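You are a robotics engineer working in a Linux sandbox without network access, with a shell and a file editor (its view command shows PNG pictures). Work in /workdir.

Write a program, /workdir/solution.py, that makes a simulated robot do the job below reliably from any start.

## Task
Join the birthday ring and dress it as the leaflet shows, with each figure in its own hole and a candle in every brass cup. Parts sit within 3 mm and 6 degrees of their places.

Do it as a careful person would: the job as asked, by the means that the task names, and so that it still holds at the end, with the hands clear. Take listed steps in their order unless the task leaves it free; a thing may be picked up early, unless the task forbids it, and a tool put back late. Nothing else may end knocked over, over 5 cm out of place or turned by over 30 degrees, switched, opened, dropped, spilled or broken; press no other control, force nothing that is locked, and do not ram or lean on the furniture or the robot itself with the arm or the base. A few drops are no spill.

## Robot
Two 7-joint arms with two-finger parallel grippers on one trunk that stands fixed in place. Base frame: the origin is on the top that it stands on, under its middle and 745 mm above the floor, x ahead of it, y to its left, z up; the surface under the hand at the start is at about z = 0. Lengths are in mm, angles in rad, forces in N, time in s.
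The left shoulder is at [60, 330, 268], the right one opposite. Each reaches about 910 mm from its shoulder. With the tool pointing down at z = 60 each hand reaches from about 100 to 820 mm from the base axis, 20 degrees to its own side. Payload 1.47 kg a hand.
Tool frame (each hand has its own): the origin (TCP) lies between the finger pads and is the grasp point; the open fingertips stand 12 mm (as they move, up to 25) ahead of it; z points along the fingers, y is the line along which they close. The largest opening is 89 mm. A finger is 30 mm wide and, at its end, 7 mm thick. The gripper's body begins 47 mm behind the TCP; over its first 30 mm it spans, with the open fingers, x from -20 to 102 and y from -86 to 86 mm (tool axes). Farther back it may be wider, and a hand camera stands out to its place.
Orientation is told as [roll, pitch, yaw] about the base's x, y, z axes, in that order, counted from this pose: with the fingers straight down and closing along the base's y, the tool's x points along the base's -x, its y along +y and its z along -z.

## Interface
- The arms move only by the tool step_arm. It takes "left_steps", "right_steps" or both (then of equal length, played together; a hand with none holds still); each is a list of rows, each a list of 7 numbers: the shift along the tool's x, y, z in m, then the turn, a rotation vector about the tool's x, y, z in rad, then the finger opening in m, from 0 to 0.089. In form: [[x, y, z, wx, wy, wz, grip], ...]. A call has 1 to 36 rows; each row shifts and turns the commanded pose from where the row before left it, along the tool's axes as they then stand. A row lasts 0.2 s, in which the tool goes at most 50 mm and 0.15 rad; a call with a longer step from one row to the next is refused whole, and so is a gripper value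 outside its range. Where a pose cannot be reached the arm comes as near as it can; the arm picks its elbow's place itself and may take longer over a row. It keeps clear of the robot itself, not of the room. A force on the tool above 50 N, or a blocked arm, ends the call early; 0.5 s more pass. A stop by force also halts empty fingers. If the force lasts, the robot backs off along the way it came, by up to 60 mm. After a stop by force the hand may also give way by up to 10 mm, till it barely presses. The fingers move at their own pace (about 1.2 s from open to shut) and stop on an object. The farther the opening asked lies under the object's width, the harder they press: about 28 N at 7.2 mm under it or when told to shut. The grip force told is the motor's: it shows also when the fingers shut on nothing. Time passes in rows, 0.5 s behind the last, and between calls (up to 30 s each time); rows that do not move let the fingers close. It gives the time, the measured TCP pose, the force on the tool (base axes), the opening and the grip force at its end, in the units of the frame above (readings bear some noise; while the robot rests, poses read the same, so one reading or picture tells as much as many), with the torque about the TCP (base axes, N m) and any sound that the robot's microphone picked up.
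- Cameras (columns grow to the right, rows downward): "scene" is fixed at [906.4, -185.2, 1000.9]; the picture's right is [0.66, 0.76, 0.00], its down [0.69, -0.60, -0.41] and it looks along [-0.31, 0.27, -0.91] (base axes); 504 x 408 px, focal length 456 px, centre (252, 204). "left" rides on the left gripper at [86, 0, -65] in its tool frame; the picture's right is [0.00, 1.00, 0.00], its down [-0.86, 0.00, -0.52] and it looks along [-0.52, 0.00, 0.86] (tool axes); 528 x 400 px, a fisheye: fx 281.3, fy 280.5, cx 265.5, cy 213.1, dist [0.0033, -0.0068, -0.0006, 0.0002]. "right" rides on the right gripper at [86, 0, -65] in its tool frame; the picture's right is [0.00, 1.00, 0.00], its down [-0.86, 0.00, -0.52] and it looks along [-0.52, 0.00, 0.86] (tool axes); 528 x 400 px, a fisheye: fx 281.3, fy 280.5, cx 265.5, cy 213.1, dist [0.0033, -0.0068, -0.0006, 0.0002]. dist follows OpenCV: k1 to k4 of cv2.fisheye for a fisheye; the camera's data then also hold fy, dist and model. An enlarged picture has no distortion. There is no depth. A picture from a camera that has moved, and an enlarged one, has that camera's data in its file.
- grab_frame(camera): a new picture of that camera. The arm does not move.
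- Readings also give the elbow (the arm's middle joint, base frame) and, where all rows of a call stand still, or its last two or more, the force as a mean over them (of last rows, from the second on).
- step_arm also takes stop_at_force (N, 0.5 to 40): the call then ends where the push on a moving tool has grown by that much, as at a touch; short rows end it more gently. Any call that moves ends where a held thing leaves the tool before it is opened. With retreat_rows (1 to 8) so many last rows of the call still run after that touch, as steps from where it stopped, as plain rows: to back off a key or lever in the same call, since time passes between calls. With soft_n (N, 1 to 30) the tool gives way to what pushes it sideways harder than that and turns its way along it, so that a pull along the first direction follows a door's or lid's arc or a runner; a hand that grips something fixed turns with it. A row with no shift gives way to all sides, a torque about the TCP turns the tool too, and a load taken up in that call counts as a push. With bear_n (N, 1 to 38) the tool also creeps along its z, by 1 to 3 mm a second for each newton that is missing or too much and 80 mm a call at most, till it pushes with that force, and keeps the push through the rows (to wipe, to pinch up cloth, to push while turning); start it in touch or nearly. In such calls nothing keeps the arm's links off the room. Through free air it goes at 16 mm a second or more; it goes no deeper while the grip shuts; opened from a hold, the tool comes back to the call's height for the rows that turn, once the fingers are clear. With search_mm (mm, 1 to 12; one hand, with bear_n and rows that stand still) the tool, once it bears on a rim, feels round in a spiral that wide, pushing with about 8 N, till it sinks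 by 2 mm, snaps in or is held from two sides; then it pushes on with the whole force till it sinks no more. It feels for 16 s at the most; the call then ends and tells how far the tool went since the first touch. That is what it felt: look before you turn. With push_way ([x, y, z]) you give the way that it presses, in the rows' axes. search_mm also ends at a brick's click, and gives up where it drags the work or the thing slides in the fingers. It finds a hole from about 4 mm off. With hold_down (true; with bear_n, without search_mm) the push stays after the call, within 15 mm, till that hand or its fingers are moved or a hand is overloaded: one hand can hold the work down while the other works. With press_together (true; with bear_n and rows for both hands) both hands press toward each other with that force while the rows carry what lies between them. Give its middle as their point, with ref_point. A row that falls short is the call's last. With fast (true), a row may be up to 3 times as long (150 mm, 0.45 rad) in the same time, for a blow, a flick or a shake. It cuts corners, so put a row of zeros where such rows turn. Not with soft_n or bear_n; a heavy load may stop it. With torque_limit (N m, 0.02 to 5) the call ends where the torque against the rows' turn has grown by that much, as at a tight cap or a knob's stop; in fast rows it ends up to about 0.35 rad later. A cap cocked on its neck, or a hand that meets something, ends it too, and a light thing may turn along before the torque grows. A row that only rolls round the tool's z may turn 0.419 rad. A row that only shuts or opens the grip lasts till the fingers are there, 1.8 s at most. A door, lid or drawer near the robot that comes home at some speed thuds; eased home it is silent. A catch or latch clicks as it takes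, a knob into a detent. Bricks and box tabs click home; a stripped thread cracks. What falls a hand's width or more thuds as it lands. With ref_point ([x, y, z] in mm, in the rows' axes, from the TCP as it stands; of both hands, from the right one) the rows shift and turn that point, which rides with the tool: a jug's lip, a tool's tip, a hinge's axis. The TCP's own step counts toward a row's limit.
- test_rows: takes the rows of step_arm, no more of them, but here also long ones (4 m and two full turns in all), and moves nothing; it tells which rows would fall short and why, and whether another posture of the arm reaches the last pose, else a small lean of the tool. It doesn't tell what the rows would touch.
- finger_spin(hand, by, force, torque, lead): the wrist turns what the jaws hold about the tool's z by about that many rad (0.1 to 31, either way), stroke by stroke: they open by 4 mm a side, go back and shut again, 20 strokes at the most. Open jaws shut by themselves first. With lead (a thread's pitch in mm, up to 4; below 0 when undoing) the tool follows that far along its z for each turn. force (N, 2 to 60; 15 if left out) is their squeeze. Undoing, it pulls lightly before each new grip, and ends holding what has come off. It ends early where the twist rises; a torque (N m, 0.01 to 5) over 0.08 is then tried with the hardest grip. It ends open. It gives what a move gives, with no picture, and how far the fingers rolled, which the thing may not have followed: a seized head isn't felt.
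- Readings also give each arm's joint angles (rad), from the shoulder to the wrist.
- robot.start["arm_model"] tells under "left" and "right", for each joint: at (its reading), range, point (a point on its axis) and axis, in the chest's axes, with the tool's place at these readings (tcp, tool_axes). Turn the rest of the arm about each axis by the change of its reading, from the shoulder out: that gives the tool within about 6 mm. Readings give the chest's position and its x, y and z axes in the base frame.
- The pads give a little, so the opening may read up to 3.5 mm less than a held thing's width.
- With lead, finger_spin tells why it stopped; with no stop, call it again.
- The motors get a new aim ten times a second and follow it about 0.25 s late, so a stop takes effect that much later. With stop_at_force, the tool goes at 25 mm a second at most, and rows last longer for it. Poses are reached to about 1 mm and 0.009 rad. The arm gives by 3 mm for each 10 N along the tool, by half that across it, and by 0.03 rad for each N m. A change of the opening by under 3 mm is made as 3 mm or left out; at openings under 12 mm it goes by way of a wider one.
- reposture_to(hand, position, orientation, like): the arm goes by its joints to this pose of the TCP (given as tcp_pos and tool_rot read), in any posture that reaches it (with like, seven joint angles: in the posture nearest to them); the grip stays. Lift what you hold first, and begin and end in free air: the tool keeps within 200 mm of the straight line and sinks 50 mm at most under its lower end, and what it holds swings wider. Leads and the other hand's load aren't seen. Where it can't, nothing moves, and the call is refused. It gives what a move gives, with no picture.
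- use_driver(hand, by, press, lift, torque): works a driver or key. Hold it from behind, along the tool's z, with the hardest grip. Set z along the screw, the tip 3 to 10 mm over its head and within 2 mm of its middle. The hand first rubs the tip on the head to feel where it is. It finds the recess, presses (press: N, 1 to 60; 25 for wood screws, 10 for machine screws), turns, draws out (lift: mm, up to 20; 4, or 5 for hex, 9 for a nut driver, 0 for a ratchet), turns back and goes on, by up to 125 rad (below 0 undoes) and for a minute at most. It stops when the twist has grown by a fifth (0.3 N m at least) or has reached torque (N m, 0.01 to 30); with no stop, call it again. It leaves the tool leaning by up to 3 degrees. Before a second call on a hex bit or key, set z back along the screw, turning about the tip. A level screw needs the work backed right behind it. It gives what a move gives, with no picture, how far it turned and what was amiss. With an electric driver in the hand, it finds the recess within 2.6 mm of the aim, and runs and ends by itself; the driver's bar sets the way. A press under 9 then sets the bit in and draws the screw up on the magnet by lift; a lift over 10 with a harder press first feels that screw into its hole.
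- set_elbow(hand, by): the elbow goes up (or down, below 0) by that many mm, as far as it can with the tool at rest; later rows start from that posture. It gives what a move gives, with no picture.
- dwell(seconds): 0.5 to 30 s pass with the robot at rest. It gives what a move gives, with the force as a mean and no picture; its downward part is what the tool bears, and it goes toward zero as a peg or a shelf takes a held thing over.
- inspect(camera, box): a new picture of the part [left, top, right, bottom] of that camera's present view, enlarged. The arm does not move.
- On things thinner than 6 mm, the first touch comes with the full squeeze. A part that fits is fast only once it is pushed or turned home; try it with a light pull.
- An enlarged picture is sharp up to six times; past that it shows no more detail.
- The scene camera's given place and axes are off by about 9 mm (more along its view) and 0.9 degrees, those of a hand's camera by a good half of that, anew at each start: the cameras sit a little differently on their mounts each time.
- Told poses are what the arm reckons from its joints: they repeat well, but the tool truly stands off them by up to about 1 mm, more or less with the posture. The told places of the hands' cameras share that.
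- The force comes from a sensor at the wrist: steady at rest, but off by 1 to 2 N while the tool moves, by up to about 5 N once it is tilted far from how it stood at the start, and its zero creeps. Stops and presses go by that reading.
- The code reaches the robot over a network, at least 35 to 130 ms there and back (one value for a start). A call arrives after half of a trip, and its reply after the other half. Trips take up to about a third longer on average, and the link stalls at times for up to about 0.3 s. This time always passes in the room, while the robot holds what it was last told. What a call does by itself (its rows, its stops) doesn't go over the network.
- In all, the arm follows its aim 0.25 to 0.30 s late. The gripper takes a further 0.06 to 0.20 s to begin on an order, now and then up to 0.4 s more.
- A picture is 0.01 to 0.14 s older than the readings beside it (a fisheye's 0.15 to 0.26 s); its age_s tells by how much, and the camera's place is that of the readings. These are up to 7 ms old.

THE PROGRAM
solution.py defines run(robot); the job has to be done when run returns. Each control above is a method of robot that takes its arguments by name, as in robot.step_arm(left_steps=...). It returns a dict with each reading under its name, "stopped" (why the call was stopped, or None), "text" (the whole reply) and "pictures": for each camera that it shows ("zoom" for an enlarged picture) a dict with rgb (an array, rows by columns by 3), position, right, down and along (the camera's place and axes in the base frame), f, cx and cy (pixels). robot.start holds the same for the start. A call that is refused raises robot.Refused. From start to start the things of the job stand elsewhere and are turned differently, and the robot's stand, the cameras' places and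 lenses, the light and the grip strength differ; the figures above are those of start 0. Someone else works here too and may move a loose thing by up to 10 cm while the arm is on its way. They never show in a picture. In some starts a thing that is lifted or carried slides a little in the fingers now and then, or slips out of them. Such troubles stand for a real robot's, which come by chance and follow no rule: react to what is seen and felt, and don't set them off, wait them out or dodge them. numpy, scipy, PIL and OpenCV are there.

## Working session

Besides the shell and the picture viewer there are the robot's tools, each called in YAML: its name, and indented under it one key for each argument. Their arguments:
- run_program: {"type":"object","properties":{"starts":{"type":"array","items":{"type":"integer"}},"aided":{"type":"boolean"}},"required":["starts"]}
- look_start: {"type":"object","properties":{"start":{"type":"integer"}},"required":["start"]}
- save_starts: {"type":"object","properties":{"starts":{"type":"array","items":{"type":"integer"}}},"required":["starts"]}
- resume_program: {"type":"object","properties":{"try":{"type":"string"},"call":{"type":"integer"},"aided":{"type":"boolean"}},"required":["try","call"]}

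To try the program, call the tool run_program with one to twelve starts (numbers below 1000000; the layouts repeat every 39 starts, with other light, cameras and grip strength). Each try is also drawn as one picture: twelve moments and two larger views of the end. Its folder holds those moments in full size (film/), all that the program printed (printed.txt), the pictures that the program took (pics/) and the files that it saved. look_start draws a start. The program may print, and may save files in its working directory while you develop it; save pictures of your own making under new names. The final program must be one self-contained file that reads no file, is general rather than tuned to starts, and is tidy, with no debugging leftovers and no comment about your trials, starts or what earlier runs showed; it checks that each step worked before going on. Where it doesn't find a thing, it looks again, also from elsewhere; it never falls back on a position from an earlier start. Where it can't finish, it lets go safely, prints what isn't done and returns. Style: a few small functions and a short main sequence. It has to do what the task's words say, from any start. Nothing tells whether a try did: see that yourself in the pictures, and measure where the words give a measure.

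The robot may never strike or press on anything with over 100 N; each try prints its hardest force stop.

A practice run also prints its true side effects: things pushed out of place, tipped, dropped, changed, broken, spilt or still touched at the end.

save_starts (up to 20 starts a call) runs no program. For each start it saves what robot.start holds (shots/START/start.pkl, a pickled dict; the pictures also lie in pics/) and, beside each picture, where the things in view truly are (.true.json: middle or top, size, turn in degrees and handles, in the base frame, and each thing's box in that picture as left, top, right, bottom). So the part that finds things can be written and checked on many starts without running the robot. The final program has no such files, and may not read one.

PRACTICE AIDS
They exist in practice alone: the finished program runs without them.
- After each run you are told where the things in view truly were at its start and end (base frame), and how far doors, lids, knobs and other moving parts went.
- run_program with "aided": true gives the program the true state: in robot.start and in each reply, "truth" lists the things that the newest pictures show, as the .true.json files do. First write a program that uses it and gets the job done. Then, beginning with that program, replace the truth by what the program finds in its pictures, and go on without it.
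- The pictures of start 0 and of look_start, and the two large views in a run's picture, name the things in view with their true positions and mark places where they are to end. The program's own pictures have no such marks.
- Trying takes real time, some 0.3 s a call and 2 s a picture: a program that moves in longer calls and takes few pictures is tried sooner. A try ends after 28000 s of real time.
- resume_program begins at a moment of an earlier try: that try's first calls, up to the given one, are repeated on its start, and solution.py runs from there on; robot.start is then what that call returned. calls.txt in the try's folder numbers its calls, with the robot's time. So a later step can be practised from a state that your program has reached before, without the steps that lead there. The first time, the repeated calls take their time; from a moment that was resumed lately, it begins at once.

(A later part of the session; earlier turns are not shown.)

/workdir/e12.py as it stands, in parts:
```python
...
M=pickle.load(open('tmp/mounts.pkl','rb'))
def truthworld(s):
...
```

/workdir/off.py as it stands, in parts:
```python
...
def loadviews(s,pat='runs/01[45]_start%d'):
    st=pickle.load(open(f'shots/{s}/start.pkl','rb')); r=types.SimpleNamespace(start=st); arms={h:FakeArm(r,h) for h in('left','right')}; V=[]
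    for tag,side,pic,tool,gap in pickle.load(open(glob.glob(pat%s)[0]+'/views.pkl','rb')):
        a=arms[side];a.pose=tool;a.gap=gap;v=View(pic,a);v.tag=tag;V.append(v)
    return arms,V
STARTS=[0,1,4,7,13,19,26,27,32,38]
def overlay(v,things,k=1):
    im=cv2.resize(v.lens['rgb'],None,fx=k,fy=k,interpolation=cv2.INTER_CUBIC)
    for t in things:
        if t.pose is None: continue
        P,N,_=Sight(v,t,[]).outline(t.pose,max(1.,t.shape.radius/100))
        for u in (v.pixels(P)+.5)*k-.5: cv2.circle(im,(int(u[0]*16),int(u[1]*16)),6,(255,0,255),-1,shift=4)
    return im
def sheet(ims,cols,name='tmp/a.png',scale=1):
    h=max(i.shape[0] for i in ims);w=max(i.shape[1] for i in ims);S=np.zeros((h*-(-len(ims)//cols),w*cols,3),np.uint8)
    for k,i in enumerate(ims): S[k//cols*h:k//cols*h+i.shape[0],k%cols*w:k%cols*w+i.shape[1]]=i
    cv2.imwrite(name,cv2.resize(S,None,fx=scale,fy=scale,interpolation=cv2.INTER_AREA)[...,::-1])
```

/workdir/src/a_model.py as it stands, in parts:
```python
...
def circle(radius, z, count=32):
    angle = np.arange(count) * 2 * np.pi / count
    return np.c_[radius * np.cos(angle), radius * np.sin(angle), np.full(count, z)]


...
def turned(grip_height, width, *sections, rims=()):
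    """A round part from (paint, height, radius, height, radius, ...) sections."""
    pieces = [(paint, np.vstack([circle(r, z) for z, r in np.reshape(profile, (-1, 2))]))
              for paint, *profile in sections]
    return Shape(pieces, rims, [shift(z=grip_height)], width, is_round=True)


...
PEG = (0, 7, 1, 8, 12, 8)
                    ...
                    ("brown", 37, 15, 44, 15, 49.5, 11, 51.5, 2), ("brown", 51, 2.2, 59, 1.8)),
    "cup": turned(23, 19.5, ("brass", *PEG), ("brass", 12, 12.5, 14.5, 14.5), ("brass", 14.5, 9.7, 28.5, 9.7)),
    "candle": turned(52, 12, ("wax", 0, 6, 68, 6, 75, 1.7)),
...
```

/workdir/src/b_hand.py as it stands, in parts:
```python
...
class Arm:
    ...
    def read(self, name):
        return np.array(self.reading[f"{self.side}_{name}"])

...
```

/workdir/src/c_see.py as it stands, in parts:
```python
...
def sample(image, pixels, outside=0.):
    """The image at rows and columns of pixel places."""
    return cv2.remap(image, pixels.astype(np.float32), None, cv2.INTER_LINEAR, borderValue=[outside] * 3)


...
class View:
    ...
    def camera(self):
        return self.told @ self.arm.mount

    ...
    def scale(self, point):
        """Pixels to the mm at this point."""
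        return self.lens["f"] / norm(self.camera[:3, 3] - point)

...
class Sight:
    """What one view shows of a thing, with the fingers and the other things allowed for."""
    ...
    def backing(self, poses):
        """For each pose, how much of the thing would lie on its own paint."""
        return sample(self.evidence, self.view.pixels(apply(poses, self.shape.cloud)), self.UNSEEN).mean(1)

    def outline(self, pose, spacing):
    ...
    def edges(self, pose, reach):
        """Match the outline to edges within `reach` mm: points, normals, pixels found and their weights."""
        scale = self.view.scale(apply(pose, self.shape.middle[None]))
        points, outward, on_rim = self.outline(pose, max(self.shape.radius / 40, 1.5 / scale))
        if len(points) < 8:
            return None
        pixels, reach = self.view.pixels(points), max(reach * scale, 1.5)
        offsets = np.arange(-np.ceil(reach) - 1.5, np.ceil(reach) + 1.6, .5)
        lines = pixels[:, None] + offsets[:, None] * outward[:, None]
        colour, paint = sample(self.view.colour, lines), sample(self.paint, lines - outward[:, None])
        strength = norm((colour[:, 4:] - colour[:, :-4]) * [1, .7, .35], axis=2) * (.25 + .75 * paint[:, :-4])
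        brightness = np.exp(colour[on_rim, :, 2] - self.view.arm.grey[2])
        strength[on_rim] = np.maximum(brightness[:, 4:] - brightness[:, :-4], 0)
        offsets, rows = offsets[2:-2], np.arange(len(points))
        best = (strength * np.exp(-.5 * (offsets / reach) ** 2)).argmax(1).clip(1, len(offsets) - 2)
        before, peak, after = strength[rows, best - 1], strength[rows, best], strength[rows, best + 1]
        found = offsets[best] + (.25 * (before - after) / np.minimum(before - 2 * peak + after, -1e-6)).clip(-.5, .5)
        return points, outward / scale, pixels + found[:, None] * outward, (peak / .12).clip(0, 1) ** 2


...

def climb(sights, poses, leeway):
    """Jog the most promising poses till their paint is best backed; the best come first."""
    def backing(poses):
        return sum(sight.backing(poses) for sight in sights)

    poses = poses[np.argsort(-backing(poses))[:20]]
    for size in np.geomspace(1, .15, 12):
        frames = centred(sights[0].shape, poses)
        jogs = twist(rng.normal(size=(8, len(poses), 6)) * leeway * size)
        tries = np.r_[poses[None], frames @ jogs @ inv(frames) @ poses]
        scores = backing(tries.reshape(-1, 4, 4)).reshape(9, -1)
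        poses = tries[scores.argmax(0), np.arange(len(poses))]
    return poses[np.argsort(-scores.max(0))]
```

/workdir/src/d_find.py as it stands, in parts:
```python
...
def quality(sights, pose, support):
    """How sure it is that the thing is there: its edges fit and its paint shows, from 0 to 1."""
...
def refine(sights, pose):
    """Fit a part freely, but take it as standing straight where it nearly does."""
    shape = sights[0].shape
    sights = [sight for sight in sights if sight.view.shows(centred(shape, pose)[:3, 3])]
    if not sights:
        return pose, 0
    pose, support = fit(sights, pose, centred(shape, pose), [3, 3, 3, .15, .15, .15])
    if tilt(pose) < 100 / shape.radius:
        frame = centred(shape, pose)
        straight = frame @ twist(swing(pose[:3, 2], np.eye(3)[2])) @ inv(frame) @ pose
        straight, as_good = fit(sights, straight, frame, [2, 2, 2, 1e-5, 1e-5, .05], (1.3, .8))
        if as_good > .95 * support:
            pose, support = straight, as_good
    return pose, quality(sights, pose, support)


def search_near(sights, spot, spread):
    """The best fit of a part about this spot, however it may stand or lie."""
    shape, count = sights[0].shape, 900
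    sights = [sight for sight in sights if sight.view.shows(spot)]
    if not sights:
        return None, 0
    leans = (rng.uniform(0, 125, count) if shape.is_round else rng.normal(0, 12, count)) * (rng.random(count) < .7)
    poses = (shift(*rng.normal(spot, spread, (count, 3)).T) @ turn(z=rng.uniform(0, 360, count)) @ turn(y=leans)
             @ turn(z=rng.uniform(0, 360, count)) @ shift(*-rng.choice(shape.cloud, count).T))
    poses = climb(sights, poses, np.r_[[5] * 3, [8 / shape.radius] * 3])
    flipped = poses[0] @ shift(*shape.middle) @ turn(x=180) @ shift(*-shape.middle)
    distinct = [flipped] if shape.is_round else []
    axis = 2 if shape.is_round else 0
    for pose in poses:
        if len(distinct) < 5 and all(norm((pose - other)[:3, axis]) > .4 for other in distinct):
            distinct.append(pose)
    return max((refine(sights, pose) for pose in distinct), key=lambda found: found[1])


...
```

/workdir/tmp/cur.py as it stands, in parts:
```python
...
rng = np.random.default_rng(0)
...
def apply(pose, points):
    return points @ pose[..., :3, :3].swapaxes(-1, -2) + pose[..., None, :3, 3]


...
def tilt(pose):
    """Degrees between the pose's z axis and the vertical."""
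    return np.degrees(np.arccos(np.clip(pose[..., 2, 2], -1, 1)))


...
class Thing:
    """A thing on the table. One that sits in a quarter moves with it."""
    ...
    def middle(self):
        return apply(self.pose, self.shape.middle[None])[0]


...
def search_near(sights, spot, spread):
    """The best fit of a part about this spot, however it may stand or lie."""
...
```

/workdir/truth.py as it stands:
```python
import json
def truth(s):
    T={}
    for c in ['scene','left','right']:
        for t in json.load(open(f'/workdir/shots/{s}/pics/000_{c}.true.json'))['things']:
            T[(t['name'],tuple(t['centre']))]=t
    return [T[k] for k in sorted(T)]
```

```bash
cd /workdir && cat dev_collect.py off.py e10.py e9.py
```

```text
import json, pickle
def viewpoints(arm, target, distance, earlier, heights):
    yaw, lean, off = grid(range(0, 360, 30), (-20, 0, 20), (8, 18, 28)).T
    tools = turn(z=yaw) @ turn(y=-lean) @ DOWN
    poses = shift(*target) @ tools @ shift(*-CAMERA[:3, 3]) @ turn(y=-off) @ shift(z=-distance) @ turn(y=off)
    eyes = (poses @ CAMERA)[:, :3, 3]
    rays = unit(eyes - target)
    sight = target + rays[:, None] * np.linspace(50, distance, 30)[:, None]
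    cost = abs(lean) / 40 + 3 * np.maximum(.8 - rays[:, 2], 0) + 3 * (heights.clearance(sight) < 0)
    for view in earlier:
        apart = np.degrees(np.arccos((rays @ unit(view.camera[:3, 3] - target)).clip(-1, 1)))
        cost += np.maximum(50 - apart, 0) / 8
    points = apply(poses, hand_points(OPEN, 10))
    ok = arm.may_reach(poses) & (heights.clearance(points) > 10) & (points[..., 2].min(1) > 100)
    if not ok.any(): return None
    cost = cost[ok] + arm.efforts(poses[ok], heights).min(0) / 3
    return poses[ok][cost.argmin()] if cost.min() < np.inf else None
def snap(arm, target=None, radius=0):
    if target is None:
        return View(arm.robot.grab_frame(camera=arm.side)["pictures"][arm.side], arm)
    camera = arm.pose @ CAMERA
    middle = project(arm.lens, camera, target)
    half = arm.lens["f"] * np.arctan(radius / norm(target - camera[:3, 3]))
    box = np.r_[middle - half, middle + half].clip(0, [528, 400] * 2)
    return View(arm.robot.inspect(camera=arm.side, box=box.astype(int).tolist())["pictures"]["zoom"], arm)
def run(robot):
    log=open('log.txt','w',buffering=1); T=robot.start['truth']; out=[]
    def keep(tag,v): out.append((tag,v.arm.side,v.lens,v.tool,v.gap)); print(tag,v.arm.side,v.arm.reading['time'],np.round(v.tool[:3,3]),np.round(v.arm.read('joint angles'),1),file=log); return v
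    known=json.load(open('/workdir/tmp/known.json')) if False else KNOWN
    key=min(known,key=lambda k:norm(np.array(k[0])-np.r_[robot.start['left_tcp_pos'],robot.start['right_tcp_pos']])); _,bx,by,lf,hard=key
    board,leaf=Thing('board'),Thing('leaflet'); board.pose=shift(bx,by); leaf.pose=shift(lf[0],lf[1])@turn(z=lf[2]-90)@shift(96)
    arms=[Arm(robot,s) for s in('left','right')]; high=Heights([],270); H=Heights([board,leaf],100)
    for a in arms: a.rest(high)
    for a in arms:
        sg=np.sign(a.home[1,3]); a.travel(shift(600,sg*130,340)@turn(z=180)@DOWN,high); keep('over',snap(a))
        G=np.array([bx-100,by,29.]); V=[]
        for d in (300,190,190,240):
            p=viewpoints(a,G,d,V,H)
            if p is None: print('none',file=log); continue
            a.travel(p,H); a.hold_still(); V.append(keep('green',snap(a,G,90)))
        for y in (110,330):
            P=np.array([bx-10,by+sg*y,20.]); V=[]
            for k in range(3):
                p=viewpoints(a,P,300,V,H)
                if p is None: print('none',file=log); continue
                a.travel(p,H); V.append(keep('survey',snap(a)))
        for P in hard:
            if (P[1]>0)==(sg>0):
                V=[];P=np.array(P,float)
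                for k in range(2):
                    p=viewpoints(a,P,200,V,H)
                    if p is None: print('none',file=log); continue
                    a.travel(p,H); a.hold_still(); V.append(keep('close %d %d %d'%tuple(P),snap(a,P,80)))
        a.rest(H)
    pickle.dump(out,open('views.pkl','wb'))
"""offline helpers"""
import glob,pickle,types,time,sys,subprocess
src=''.join(open(f).read() for f in sorted(glob.glob('/workdir/src/[a-z]_*.py'))); open('/workdir/tmp/cur.py','w').write(src)
sys.path.insert(0,'/workdir/tmp')
from cur import *
from truth import truth
from known import KNOWN
class FakeArm(Arm):
    pose=None
    def read(s,n): return s.gap
def loadviews(s,pat='runs/01[45]_start%d'):
    st=pickle.load(open(f'shots/{s}/start.pkl','rb')); r=types.SimpleNamespace(start=st); arms={h:FakeArm(r,h) for h in('left','right')}; V=[]
    for tag,side,pic,tool,gap in pickle.load(open(glob.glob(pat%s)[0]+'/views.pkl','rb')):
        a=arms[side];a.pose=tool;a.gap=gap;v=View(pic,a);v.tag=tag;V.append(v)
    return arms,V
STARTS=[0,1,4,7,13,19,26,27,32,38]
def overlay(v,things,k=1):
    im=cv2.resize(v.lens['rgb'],None,fx=k,fy=k,interpolation=cv2.INTER_CUBIC)
    for t in things:
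        if t.pose is None: continue
        P,N,_=Sight(v,t,[]).outline(t.pose,max(1.,t.shape.radius/100))
        for u in (v.pixels(P)+.5)*k-.5: cv2.circle(im,(int(u[0]*16),int(u[1]*16)),6,(255,0,255),-1,shift=4)
    return im
def sheet(ims,cols,name='tmp/a.png',scale=1):
    h=max(i.shape[0] for i in ims);w=max(i.shape[1] for i in ims);S=np.zeros((h*-(-len(ims)//cols),w*cols,3),np.uint8)
    for k,i in enumerate(ims): S[k//cols*h:k//cols*h+i.shape[0],k%cols*w:k%cols*w+i.shape[1]]=i
    cv2.imwrite(name,cv2.resize(S,None,fx=scale,fy=scale,interpolation=cv2.INTER_AREA)[...,::-1])
from off import *
from multiprocessing import Pool
M=pickle.load(open('tmp/mounts.pkl','rb'))
KINDS=['green','yellow','red','blue','toadstool','fir','gnome','acorn']+['cup']*4+['candle']*4
def match(t,T):
    key={'cup':'candle cup','candle':'birthday candle'}.get(t.kind,t.kind)
    c=[x for x in T if key in x['name']]
    if not c: return '?'
    mid=t.middle+(t.pose[:3,2]*2 if t.kind=='candle' else 0); x=min(c,key=lambda x:norm(mid-x['centre']))
    e=norm(mid-x['centre']); da=tilt(t.pose)-x['tilt']
    return f"{'!!' if e>4 or abs(da)>12 else ''}{e:.1f}/{da:.0f}"
def one(s):
    cv2.setNumThreads(1)
    arms,V=loadviews(s);_,bx,by,lf,_=KNOWN[s];t0=time.time();T=truth(s)
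    for h,a in arms.items(): a.mount,a.grey=M[s,h]
    W=[v for v in V if v.tag in('over','survey')]
    b,l=Thing('board'),Thing('leaflet')
    x,y=grid(range(380,700,20),range(-300,300,20)).T
    b.pose,q=search_flat([Sight(v,b,[]) for v in W],shift(x,y))
    x,y,z=grid(range(-330,-150,20),range(-200,200,20),(-10,0,10)).T
    l.pose,q2=search_flat([Sight(v,l,[]) for v in W],b.pose@shift(x,y)@turn(z=z))
    out=f"{s} board {np.round(b.pose[:2,3]-[bx,by],1)} {heading(b.pose):.1f} {q:.2f} leaf {np.round((l.pose@shift(-96))[:2,3]-lf[:2],1)} {heading(l.pose)+90-lf[2]:.1f} {q2:.2f}\n   "
    things=[b,l]
    for k in KINDS:
        t=Thing(k);t.pose,q=search([Sight(v,t,things) for v in W],b.pose);t.q=q
        out+=f"{k[:4]} {q:.2f} {match(t,T)} | "
        things.append(t)
    pickle.dump([(t.kind,t.pose) for t in things],open(f'tmp/world{s}.pkl','wb'))
    return out+f"{time.time()-t0:.0f}s"
if __name__=='__main__':
    for o in Pool(2).imap(one,[int(a) for a in sys.argv[1:]] or STARTS): print(o)
from off import *
ims=[];M={}
for s in STARTS:
    arms,V=loadviews(s);_,bx,by,lf,_=KNOWN[s];t0=time.time()
    for h,a in arms.items():
        o=[v for v in V if v.tag=='over' and v.arm is a][0]
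        P=grid(range(400,650,10),range(-300,250,10),[9]);a.grey=np.median(sample(o.colour,o.pixels(P)[None])[0],0)
        g=Thing('green');g.pose=shift(bx-108.6,by,9)@turn(z=180)
        S=[Sight(v,g,[]) for v in V if v.tag=='green' and v.arm is a]
        g.pose,sc=fit(S,g.pose,g.pose,[9,9,1e-3,1e-5,1e-5,.1],(14,14,10,8,6,4,3,2,1,1,.7,.7),(6,6,10,.012,.012,.012))
        print(s,h,np.round(a.grey,2),np.round(g.pose[:2,3]-[bx,by],2),round(heading(g.pose)%360,2),round(sc,2),np.round(untwist(a.mount)*[1,1,1,57,57,57],1),round(time.time()-t0,1))
        M[s,h]=a.mount,a.grey
        if s==19 and h=='left': ims+=[overlay(x.view,[g]) for x in S]
sheet(ims,2);pickle.dump(M,open('tmp/mounts.pkl','wb'))
```

```bash
cd /workdir && export OMP_NUM_THREADS=1 && time python3 e10.py 2>&1 | tail -30; cat truth.py
```

```text
0 board [0.4 0.4] 0.1 0.56 leaf [-29.7   2.2] 7.7 0.44
   gree 0.81 0.9/2 | yell 0.71 0.8/0 | red 0.79 0.3/2 | blue 0.76 1.7/2 | toad 0.66 1.2/1 | fir 0.74 2.8/0 | gnom 0.74 1.4/0 | acor 0.73 1.8/0 | cup 0.61 2.1/0 | cup 0.59 2.2/0 | cup 0.63 !!2.8/170 | cup 0.54 1.3/0 | cand 0.67 !!7.0/178 | cand 0.69 2.8/0 | cand 0.70 3.0/0 | cand 0.74 3.1/0 | 31s
1 board [-0.3  1.4] 0.3 0.56 leaf [-4.  -1.6] -0.1 0.48
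   gree 0.81 ? | yell 0.78 0.5/2 | red 0.80 1.6/0 | blue 0.80 0.2/0 | toad 0.68 2.0/7 | fir 0.61 3.5/2 | gnom 0.63 1.5/0 | acor 0.76 2.3/2 | cup 0.60 !!1.0/13 | cup 0.59 1.9/0 | cup 0.55 1.6/2 | cup 0.53 3.3/11 | cand 0.70 3.6/0 | cand 0.67 3.5/0 | cand 0.66 3.9/0 | cand 0.67 3.9/0 | 32s
4 board [ 0.8 -1.5] -0.1 0.49 leaf [-1.9  1.3] -0.4 0.47
   gree 0.74 ? | yell 0.76 1.3/3 | red 0.63 !!5.6/10 | blue 0.73 0.9/4 | toad 0.65 2.6/8 | fir 0.70 2.1/0 | gnom 0.51 !!8.5/-84 | acor 0.63 2.3/4 | cup 0.58 !!6.2/3 | cup 0.58 3.6/11 | cup 0.54 2.8/0 | cup 0.53 !!2.6/173 | cand 0.66 2.6/0 | cand 0.70 2.1/0 | cand 0.65 2.3/0 | cand 0.70 2.4/0 | 37s
7 board [0.6 0.6] -0.1 0.55 leaf [-2.2 -0.4] -0.2 0.49
   gree 0.78 ? | yell 0.68 1.1/0 | red 0.67 1.7/0 | blue 0.71 1.3/2 | toad 0.58 3.1/5 | fir 0.64 1.3/1 | gnom 0.62 1.8/3 | acor 0.74 2.4/0 | cup 0.59 2.5/-1 | cup 0.58 !!2.6/14 | cup 0.56 !!3.5/31 | cup 0.56 2.3/3 | cand 0.68 3.4/0 | cand 0.71 3.0/0 | cand 0.73 3.6/0 | cand 0.71 !!7.1/179 | 38s
13 board [-0.1  1.1] -0.0 0.52 leaf [-17.3  -1.9] 0.9 0.41
   gree 0.73 1.3/0 | yell 0.78 1.9/1 | red 0.80 1.7/3 | blue 0.79 1.2/1 | toad 0.59 2.6/9 | fir 0.56 2.8/0 | gnom 0.65 0.6/0 | acor 0.71 2.2/0 | cup 0.60 2.8/0 | cup 0.57 2.0/6 | cup 0.57 3.1/9 | cup 0.55 !!1.3/178 | cand 0.66 3.0/0 | cand 0.67 3.4/0 | cand 0.70 3.3/0 | cand 0.69 !!7.4/179 | 38s
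19 board [-0.   1.6] 0.1 0.54 leaf [-3.6 -2.1] 0.6 0.45
   gree 0.72 ? | yell 0.67 1.3/0 | red 0.69 0.8/2 | blue 0.64 0.9/4 | toad 0.64 2.8/6 | fir 0.62 1.8/4 | gnom 0.64 1.5/0 | acor 0.51 3.2/4 | cup 0.62 !!1.6/177 | cup 0.64 !!1.6/157 | cup 0.58 1.4/-11 | cup 0.56 !!2.0/172 | cand 0.64 3.3/0 | cand 0.66 2.9/0 | cand 0.65 !!6.3/179 | cand 0.65 !!5.1/179 | 34s
26 board [1.4 1. ] 0.1 0.56 leaf [10.7 24.7] 0.7 0.45
   gree 0.79 ? | yell 0.72 0.8/0 | red 0.75 1.9/4 | blue 0.76 1.4/4 | toad 0.67 1.8/7 | fir 0.71 3.3/0 | gnom 0.56 !!15.3/77 | acor 0.74 1.4/0 | cup 0.61 !!2.1/177 | cup 0.57 !!1.5/176 | cup 0.53 !!1.2/170 | cup 0.54 !!2.8/163 | cand 0.69 2.9/0 | cand 0.63 3.1/-0 | cand 0.65 2.7/0 | cand 0.71 2.4/0 | 34s
27 board [1.2 0.3] 0.1 0.51 leaf [-0.8 -3. ] 0.5 0.45
   gree 0.74 ? | yell 0.70 2.2/0 | red 0.73 2.5/2 | blue 0.70 2.6/0 | toad 0.59 !!1.8/12 | fir 0.46 3.2/4 | gnom 0.52 1.8/0 | acor 0.57 1.6/0 | cup 0.62 !!3.7/177 | cup 0.58 !!5.3/8 | cup 0.53 !!3.3/56 | cup 0.41 !!476.7/95 | cand 0.60 !!6.3/179 | cand 0.60 2.7/0 | cand 0.62 3.4/0 | cand 0.62 !!5.4/179 | 37s
32 board [0.9 0.4] 0.2 0.54 leaf [-8.9  1.9] -1.9 0.38
   gree 0.85 ? | yell 0.78 1.0/0 | red 0.81 1.3/0 | blue 0.80 0.4/2 | toad 0.72 0.6/0 | fir 0.68 1.0/0 | gnom 0.74 0.9/0 | acor 0.80 1.9/0 | cup 0.65 1.6/0 | cup 0.63 2.9/0 | cup 0.64 !!2.9/176 | cup 0.56 !!3.9/15 | cand 0.78 2.6/0 | cand 0.77 !!7.6/180 | cand 0.73 3.0/0 | cand 0.77 3.1/0 | 27s
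38 board [ 0.1 -1.9] 0.0 0.52 leaf [4.2 2.5] -1.3 0.38
   gree 0.79 ? | yell 0.71 1.0/0 | red 0.78 0.9/1 | blue 0.76 0.5/2 | toad 0.75 1.8/5 | fir 0.72 3.4/0 | gnom 0.39 !!7.2/20 | acor 0.77 1.9/3 | cup 0.69 !!1.3/178 | cup 0.65 !!2.2/163 | cup 0.59 2.5/0 | cup 0.58 3.4/11 | cand 0.76 2.8/0 | cand 0.73 2.8/0 | cand 0.70 !!7.4/179 | cand 0.72 2.9/0 | 28s
import json
def truth(s):
    T={}
    for c in ['scene','left','right']:
        for t in json.load(open(f'/workdir/shots/{s}/pics/000_{c}.true.json'))['things']:
            T[(t['name'],tuple(t['centre']))]=t
    return [T[k] for k in sorted(T)]
real	2m51.745s
user	5m30.854s
sys	0m0.936s
```

```bash
cd /workdir && df -h . | tail -1; du -sh runs; ls runs/015_start1 runs/015_start1/pics | head -20; cat e12.py | head -30; python3 -c "
from truth import truth
import json
print(json.dumps(truth(1)[:6])[:1800])
print({round(t['centre'][2],1) for s in range(40) for t in truth(s) if 'green' in t['name']})
print({t['name'] for s in range(40) for t in truth(s)})
"; head -c 1500 runs/015_start1/calls.txt
```

```text
/dev/vda        252G  2.7G   79G   4% /
485M	runs
runs/015_start1:
calls.txt
film
film.png
log.txt
pics
printed.txt
solution.py
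views.pkl

runs/015_start1/pics:
000_left.json
000_left.png
000_right.json
000_right.png
000_scene.json
000_scene.png
008_left.json
008_left.png
012_zoom.json
from off import *
M=pickle.load(open('tmp/mounts.pkl','rb'))
def truthworld(s):
    _,bx,by,lf,_=KNOWN[s]; out=[]
    b=Thing('board');b.pose=shift(bx,by);g=Thing('green');g.pose=shift(bx-108.6,by,9)@turn(z=180);out=[b,g];b.ok=g.ok=True
    for x in truth(s):
        n=x['name']
        if 'green' in n: continue
        k='leaflet' if 'leaflet' in n else 'cup' if 'cup' in n else 'candle' if 'candle' in n else n.split()[0] if 'quarter' in n else n.split()[1]
        t=Thing(k);t.ok=x['tilt']<1;t.tilt=x['tilt'];t.centre=x['centre']
        if k=='leaflet': t.pose=shift(*x['centre'][:2])@turn(z=x['yaw']-90)@shift(96)
        elif 'quarter' in n: t.pose=shift(*x['centre'][:2],x['centre'][2]-10)@turn(z=x['yaw']+90)@shift(8.6)
        else: t.pose=shift(*x['centre'][:2],x['foot_top_z'][0]) if t.ok else shift(*x['centre'])@shift(*-t.shape.middle)
        out.append(t)
    return out
if __name__=='__main__':
  D={}
  for s in STARTS:
    arms,V=loadviews(s);W=truthworld(s)
    for h,a in arms.items(): a.mount,a.grey=M[s,h]
    b=W[0].pose
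    for v in V:
        if v.tag=='over': continue
        P=[apply(b,grid((-150,175),(-560,560),(0,)))];lab=['table'];top=[0]
        for t in W:
            if not t.ok: P.append(t.middle+grid(*[(-t.shape.radius,t.shape.radius)]*2,(-20,20)));lab.append('bad');top.append(500);continue
            for p,c in t.shape.pieces: c=apply(t.pose,c);P.append(c);lab.append(p+':'+t.kind);top.append(c[:,2].max())
        for bx in finger_boxes(v.gap): P.append(apply(v.tool,grid(*bx)));lab.append('black:hand');top.append(600)
        P.append(apply(v.tool,grid(*BODY_BOXES[0])));lab.append('bad');top.append(700)
        names=sorted(set(lab));im=np.full(v.size,-1,np.float32)
[{"name": "birthday candle", "centre": [370.0, 144.0, 49.0], "size": [12.0, 12.0, 79.0], "yaw": 90.0, "tilt": 0, "foot_top_z": [9.0, 88.0], "box": [425, 120, 458, 143]}, {"name": "birthday candle", "centre": [370.0, 198.0, 49.0], "size": [12.0, 12.0, 79.0], "yaw": 90.0, "tilt": 0, "foot_top_z": [9.0, 88.0], "box": [453, 126, 487, 148]}, {"name": "birthday candle", "centre": [370.0, 252.0, 49.0], "size": [12.0, 12.0, 79.0], "yaw": 90.0, "tilt": 0, "foot_top_z": [9.0, 88.0], "box": [477, 130, 510, 152]}, {"name": "birthday candle", "centre": [370.0, 306.0, 49.0], "size": [12.0, 12.0, 79.0], "yaw": 90.0, "tilt": 0, "foot_top_z": [9.0, 88.0], "box": [497, 134, 529, 156]}, {"name": "birthday ring leaflet", "centre": [181.0, -41.0, 133.0], "size": [420.0, 193.0, 265.0], "yaw": 97.0, "tilt": 0, "foot_top_z": [0.0, 265.0], "box": [-22, -48, 574, 126]}, {"name": "blue ring quarter", "centre": [374.0, -215.0, 19.0], "size": [142.0, 59.0, 20.0], "yaw": 90.0, "tilt": 0, "foot_top_z": [9.0, 29.0], "box": [123, 95, 227, 147]}]
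{19.0}
{'brass candle cup', 'turned acorn figure', 'green ring quarter', 'birthday ring kit board', 'turned toadstool figure', 'turned gnome figure', 'yellow ring quarter', 'turned fir figure', 'birthday ring leaflet', 'birthday candle', 'red ring quarter', 'blue ring quarter'}
1 6.8 s step_arm
2 8.8 s reposture_to
3 15.4 s step_arm
4 16.9 s reposture_to
5 20.2 s step_arm
6 20.3 s grab_frame
7 23.1 s step_arm
8 24.0 s step_arm
9 24.1 s inspect
10 29.8 s step_arm
11 30.7 s step_arm
12 30.8 s inspect
13 38.7 s step_arm
14 39.6 s step_arm
15 39.7 s inspect
16 45.2 s step_arm
17 46.1 s step_arm
18 46.3 s inspect
19 48.7 s step_arm
20 49.0 s grab_frame
21 54.5 s step_arm
22 54.6 s grab_frame
23 62.5 s step_arm
24 62.7 s grab_frame
25 65.7 s step_arm
26 65.9 s grab_frame
27 71.5 s step_arm
28 71.7 s grab_frame
29 75.5 s step_arm
30 75.7 s grab_frame
31 77.7 s step_arm
32 78.6 s step_arm
33 78.7 s inspect
34 84.2 s step_arm
35 85.0 s step_arm
36 85.2 s inspect
37 88.1 s step_arm
38 91.5 s step_arm
39 91.6 s grab_frame
40 94.4 s step_arm
41 95.3 s step_arm
42 95.4 s inspect
43 101.1 s step_arm
44 102.0 s step_arm
45 102.2 s inspect
46 110.1 s step_arm
47 111.0 s step_arm
48 111.1 s inspect
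49 116.6 s step_arm
50 117.5 s step_arm
51 117.7 s inspect
52 120.1 s step_arm
53 120.3 s grab_frame
54 126.0 s step_arm
55 126.1 s grab_frame
56 134.0 s step_arm
57 134.2 s grab_frame
58 137.2 s step_arm
59 137.3 s grab_frame
60 142.9 s step_arm
61 143.1 s grab_frame
62 147.1 s step_arm
63 147.3 s grab_frame
64 152.9 s step_arm
```

```bash
cd /workdir && export OMP_NUM_THREADS=1 && cat > e14.py <<'E'
from e12 import *
from multiprocessing import Pool
def one(s):
    cv2.setNumThreads(1)
    arms,V=loadviews(s);W=truthworld(s);out=[];ims=[]
    for h,a in arms.items(): a.mount,a.grey=M[s,h]
    for tag in sorted({v.tag for v in V if v.tag.startswith('close')}):
        P=np.array(tag.split()[1:],float);C=[v for v in V if v.tag==tag];sh=[]
        for t in W[2:]:
            if t.kind=='leaflet' or norm((t.middle-P)[:2])>55: continue
            t0=time.time();S=[Sight(v,t,[o for o in W if o is not t and o.ok]) for v in C]
            pose,q=search_near(S,np.array(t.centre)+rng.normal(0,2,3),5)
            n=Thing(t.kind);n.pose=pose;sh.append(n)
            if pose is None: out.append(f'{t.kind} none');continue
            e=norm(n.middle-t.centre);da=tilt(pose)-t.tilt
            out.append(f"{'!!' if e>4 or abs(da)>6 else ''}{t.kind[:4]}{t.tilt} {q:.2f} {e:.1f}/{da:.0f}")
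        ims+=[overlay(v,sh) for v in C]
    sheet(ims,4,f'tmp/c{s}.png',.7)
    return f'{s} '+' | '.join(out)
if __name__=='__main__':
    for o in Pool(2).imap(one,[int(a) for a in sys.argv[1:]] or STARTS): print(o)
E
time python3 e14.py
```

```text
0 toad58 0.68 1.4/-4
1 cup63 0.86 1.1/-0
4 !!cup8 0.63 4.5/4 | !!gnom112 0.55 18.6/-93 | red18 0.88 1.5/-0
7 !!cup7 0.68 1.4/168 | fir100 0.79 1.7/-1 | cup63 0.81 2.2/0
13 !!fir50 0.66 12.4/-31
19 !!acor84 0.58 28.3/-41 | toad0 0.74 1.6/6 | !!cup7 0.69 2.5/157 | red12 0.94 0.6/-0 | cup109 0.82 1.0/1
26 cand4 0.65 1.7/-0 | !!cand0 0.60 25.8/178 | gnom70 0.75 1.7/-0 | !!cand4 0.63 5.8/173 | cand0 0.70 2.1/0 | !!gnom70 0.59 17.9/-53
27 !!fir100 0.56 10.0/-93 | !!cup0 0.39 8.3/20 | !!gnom59 0.61 17.9/-49
32 fir56 0.78 1.7/0
38 !!gnom94 0.57 16.3/65 | !!cup7 0.65 3.2/153 | red15 0.93 0.8/0
real	0m6.937s
user	0m10.244s
sys	0m0.869s
```

```bash
cd /workdir && python3 -c "
import cv2,numpy as np
ims=[cv2.imread(f'tmp/c{s}.png') for s in (4,13,19,27,38)]
w=max(i.shape[1] for i in ims)
S=np.vstack([np.pad(i,((0,0),(0,w-i.shape[1]),(0,0))) for i in ims]);print(S.shape);cv2.imwrite('tmp/a.png',S)"
```

```text
(2957, 1478, 3)
```

View /workdir/tmp/a.png

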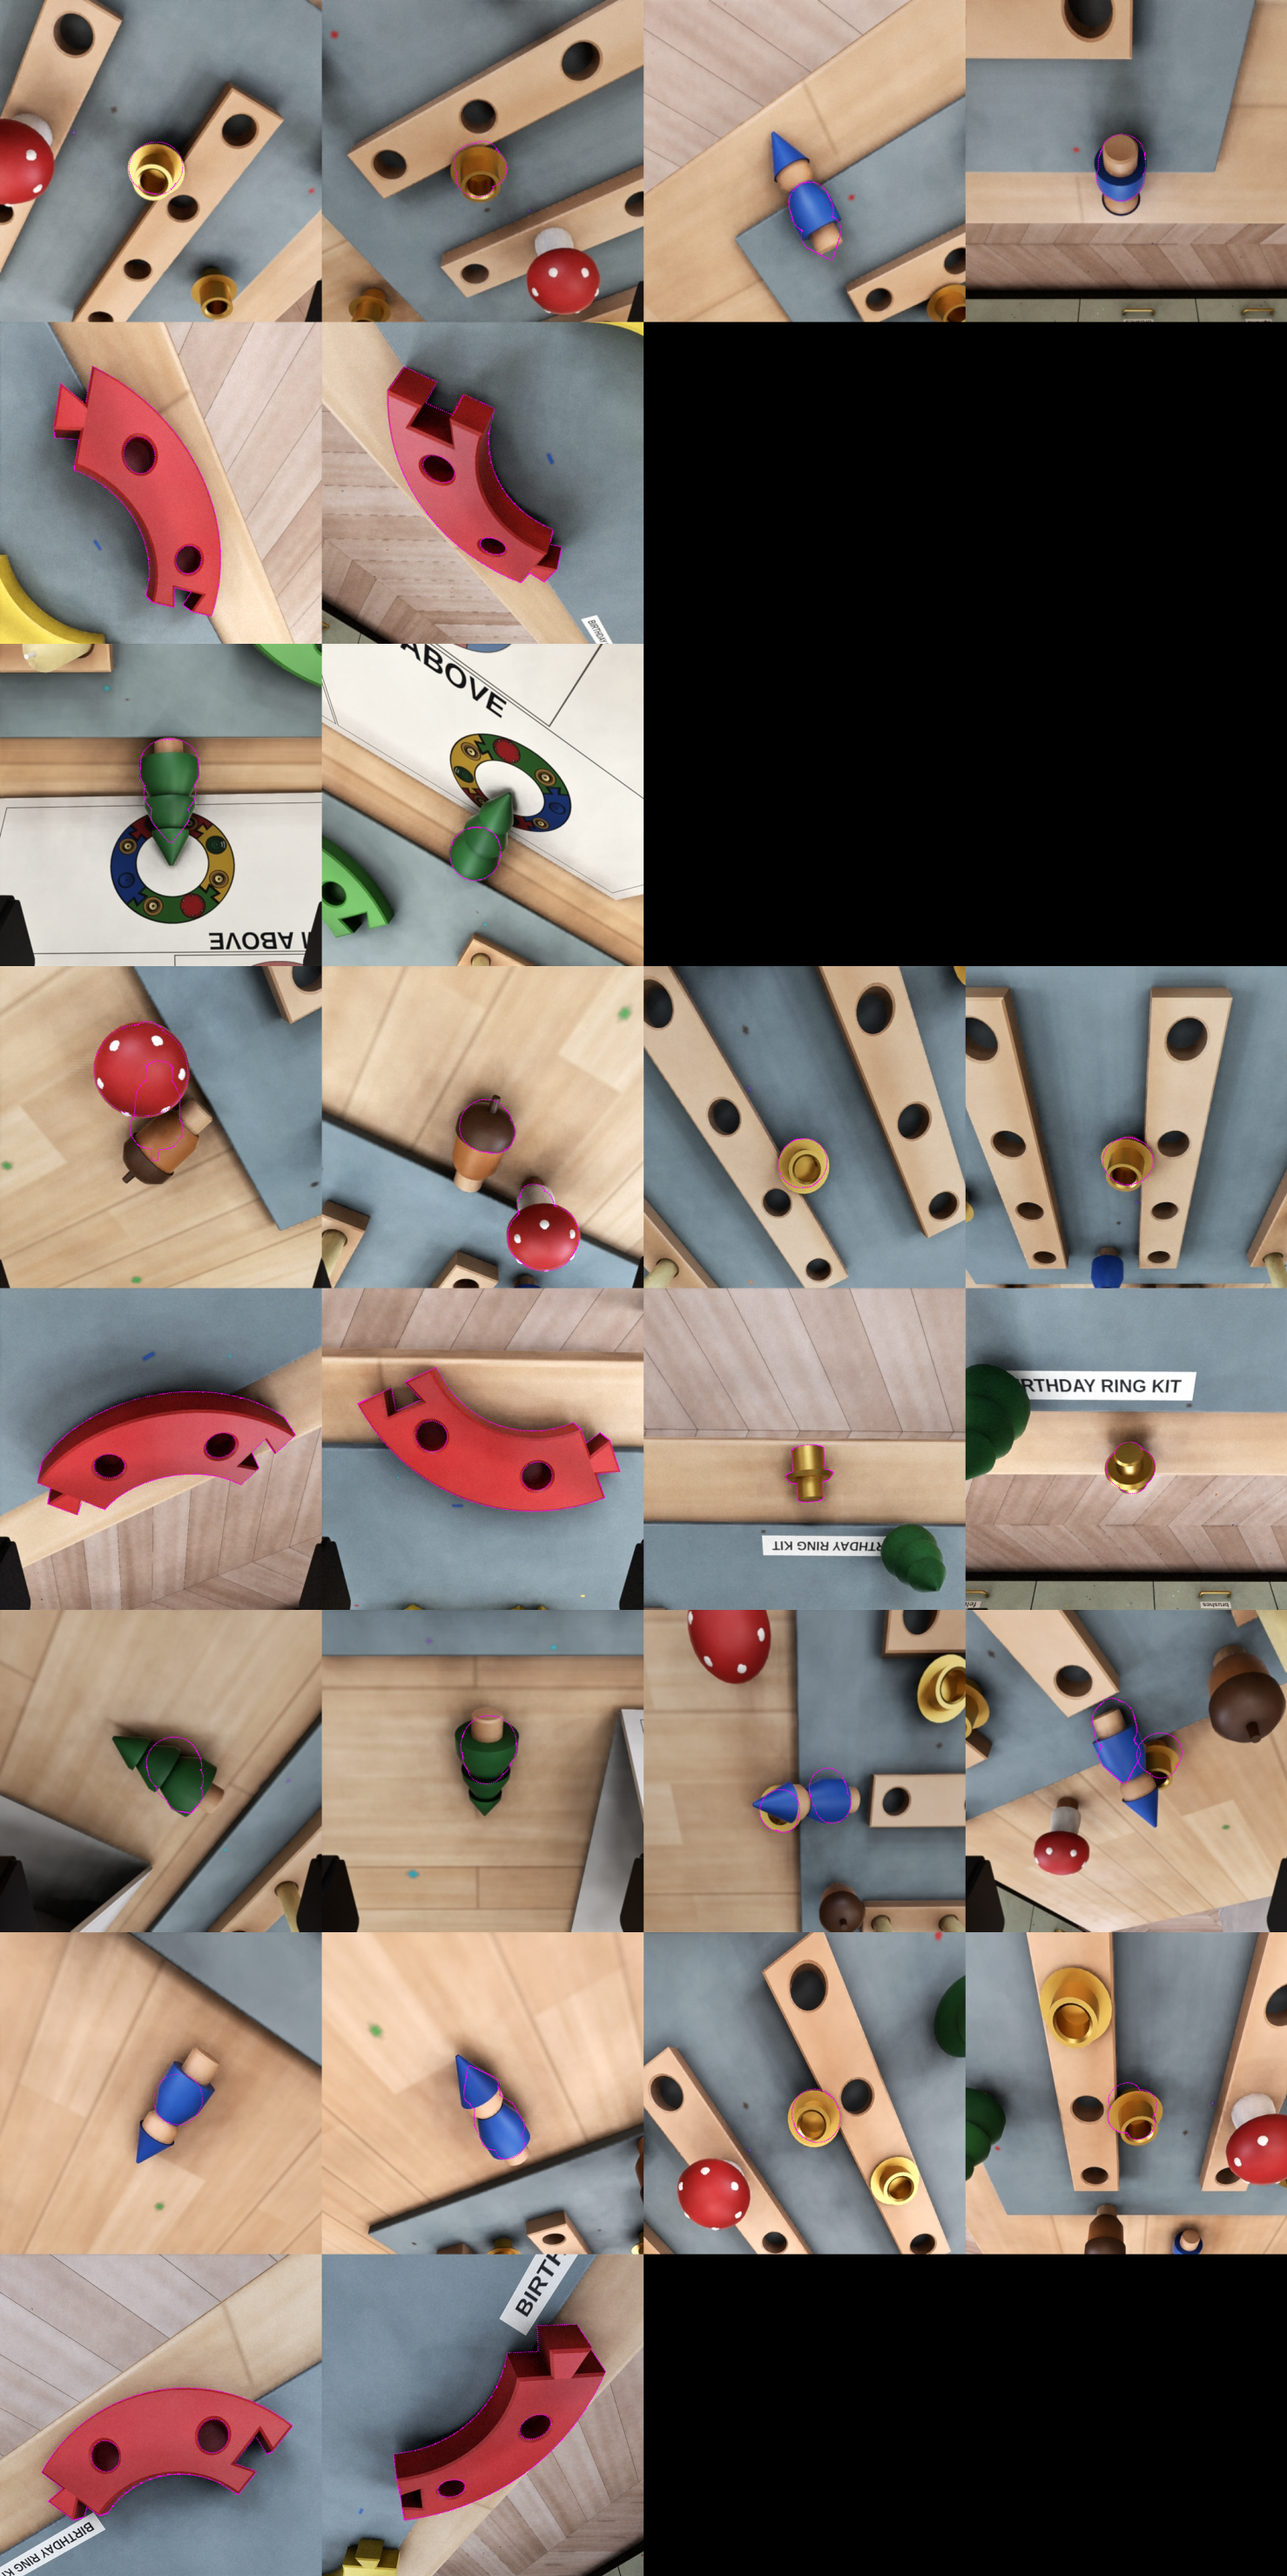

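```bash
cd /workdir && export OMP_NUM_THREADS=1 && python3 - <<'E'
import re
p='src/c_see.py';s=open(p).read()
s=s.replace('''        """For each pose, how much of the thing would lie on its own paint."""
        return sample(self.evidence, self.view.pixels(apply(poses, self.shape.cloud)), self.UNSEEN).mean(1)
''','''        """For each pose, how much of its own paint the thing would cover, less how much of others."""
        points = apply(poses, self.shape.cloud)
        pixels = self.view.pixels(points)
        spread = (pixels - pixels.mean(1, keepdims=True)) / self.view.scale(points[:, :1])[:, None, None]
        area = np.sqrt(abs(np.linalg.det(spread.swapaxes(1, 2) @ spread))) / len(self.shape.cloud)
        return area * (sample(self.evidence, pixels, self.UNSEEN).mean(1) - self.UNSEEN)
''')
s=s.replace("return self.lens[\"f\"] / norm(self.camera[:3, 3] - point)","return self.lens[\"f\"] / norm(self.camera[:3, 3] - point, axis=-1)")
s=s.replace("self.view.scale(points[:, :1])[:, None, None]","self.view.scale(points.mean(1))[:, None, None]")
s=s.replace("scale = self.view.scale(apply(pose, self.shape.middle[None]))","scale = self.view.scale(apply(pose, self.shape.middle[None])[0])")
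s=s.replace('''        return sum(sight.backing(poses) for sight in sights)

    poses = poses[np.argsort(-backing(poses))[:20]]
    for size in np.geomspace(1, .15, 12):''','''        return np.where(plausible(sights[0].shape, poses), sum(sight.backing(poses) for sight in sights), -1e9)

    poses = poses[np.argsort(-backing(poses))[:30]]
    for size in np.geomspace(1, .15, 16):''')
s=s.replace('''def climb(''','''def plausible(shape, poses):
    """Whether a thing in these poses is neither sunk into the table nor afloat."""
    lowest = (poses[..., 2, :3] @ shape.corners.T).min(-1) + poses[..., 2, 3]
    return (lowest > -5) & (lowest < 50)


def climb(''')
open(p,'w').write(s)
p='src/d_find.py';s=open(p).read()
s=s.replace("shape, count = sights[0].shape, 900","shape, count = sights[0].shape, 2000")
s=s.replace("    return pose, quality(sights, pose, support)\n\n\ndef search_near","    return pose, quality(sights, pose, support) * plausible(shape, pose) * (.8 if tilt(pose) > 150 else 1)\n\n\ndef search_near")
s=s.replace("[3, 3, 3, .15, .15, .15])","[3, 3, 3, .15, .15, .15], (5, 4, 3, 2, 1.3, .8))")
open(p,'w').write(s)
E
time python3 e14.py
```

```text
0 toad58 0.69 1.5/-1
1 cup63 0.86 1.1/-0
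4 cup8 0.63 3.9/2 | gnom112 0.68 1.3/0 | red18 0.88 1.5/-0
7 cup7 0.66 3.1/-1 | fir100 0.79 1.7/-1 | cup63 0.81 2.2/0
13 !!fir50 0.80 4.4/1
19 acor84 0.67 1.6/0 | !!toad0 0.71 2.6/11 | !!cup7 0.60 6.6/13 | red12 0.94 0.6/-0 | cup109 0.81 1.0/1
26 cand4 0.64 2.9/0 | cand0 0.69 1.7/0 | gnom70 0.75 1.7/-0 | cand4 0.67 0.8/-1 | cand0 0.70 2.0/0 | gnom70 0.76 1.6/0
27 fir100 0.73 1.9/-1 | !!cup0 0.35 9.9/95 | gnom59 0.74 1.6/0
32 fir56 0.77 1.7/0
38 gnom94 0.74 0.9/-0 | !!cup7 0.67 3.8/127 | red15 0.93 0.8/0
real	0m11.905s
user	0m19.851s
sys	0m1.031s
```

```bash
cd /workdir && export OMP_NUM_THREADS=1 && python3 - <<'E'
p='src/a_model.py';s=open(p).read()
s=s.replace('''turned(23, 19.5, ("brass", *PEG), ("brass", 12, 12.5, 14.5, 14.5), ("brass", 14.5, 9.7, 28.5, 9.7)),''','''turned(22, 19.5, ("brass", *PEG), ("brass", 12, 12.5, 14.5, 14.5), ("brass", 14.5, 9.7, 28.5, 9.7),
                  rims=[circle(7.2, 28.5, 24)]),''')
open(p,'w').write(s)
E
python3 e14.py 1 4 7 19 38 && cat > e15.py <<'E'
from e12 import *
ims=[]
for s in (1,4,7,19,38):
    arms,V=loadviews(s);W=truthworld(s)
    for h,a in arms.items(): a.mount,a.grey=M[s,h]
    for tag in sorted({v.tag for v in V if v.tag.startswith('close')}):
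        P=np.array(tag.split()[1:],float);C=[v for v in V if v.tag==tag]
        for t in W[2:]:
            if t.kind!='cup' or norm((t.middle-P)[:2])>55: continue
            S=[Sight(v,t,[o for o in W if o is not t and o.ok]) for v in C]
            t.pose,q=search_near(S,np.array(t.centre),5)
            for v in C:
                u=(v.pixels(t.middle)*3).astype(int); ims.append(overlay(v,[t],3)[u[1]-170:u[1]+170,u[0]-170:u[0]+170])
sheet(ims,4)
E
python3 e15.py
```

```text
1 cup63 0.81 1.2/-1
4 cup8 0.66 1.9/-2 | gnom112 0.66 1.3/-1 | !!red18 0.64 7.2/-9
7 cup7 0.68 2.0/-1 | fir100 0.79 1.7/-1 | cup63 0.77 2.2/-1
19 acor84 0.67 1.6/1 | !!toad0 0.74 1.7/7 | cup7 0.68 2.3/2 | red12 0.95 0.6/-0 | cup109 0.82 1.0/1
38 gnom94 0.75 0.9/-0 | !!cup7 0.59 2.1/157 | red15 0.93 0.8/0
```

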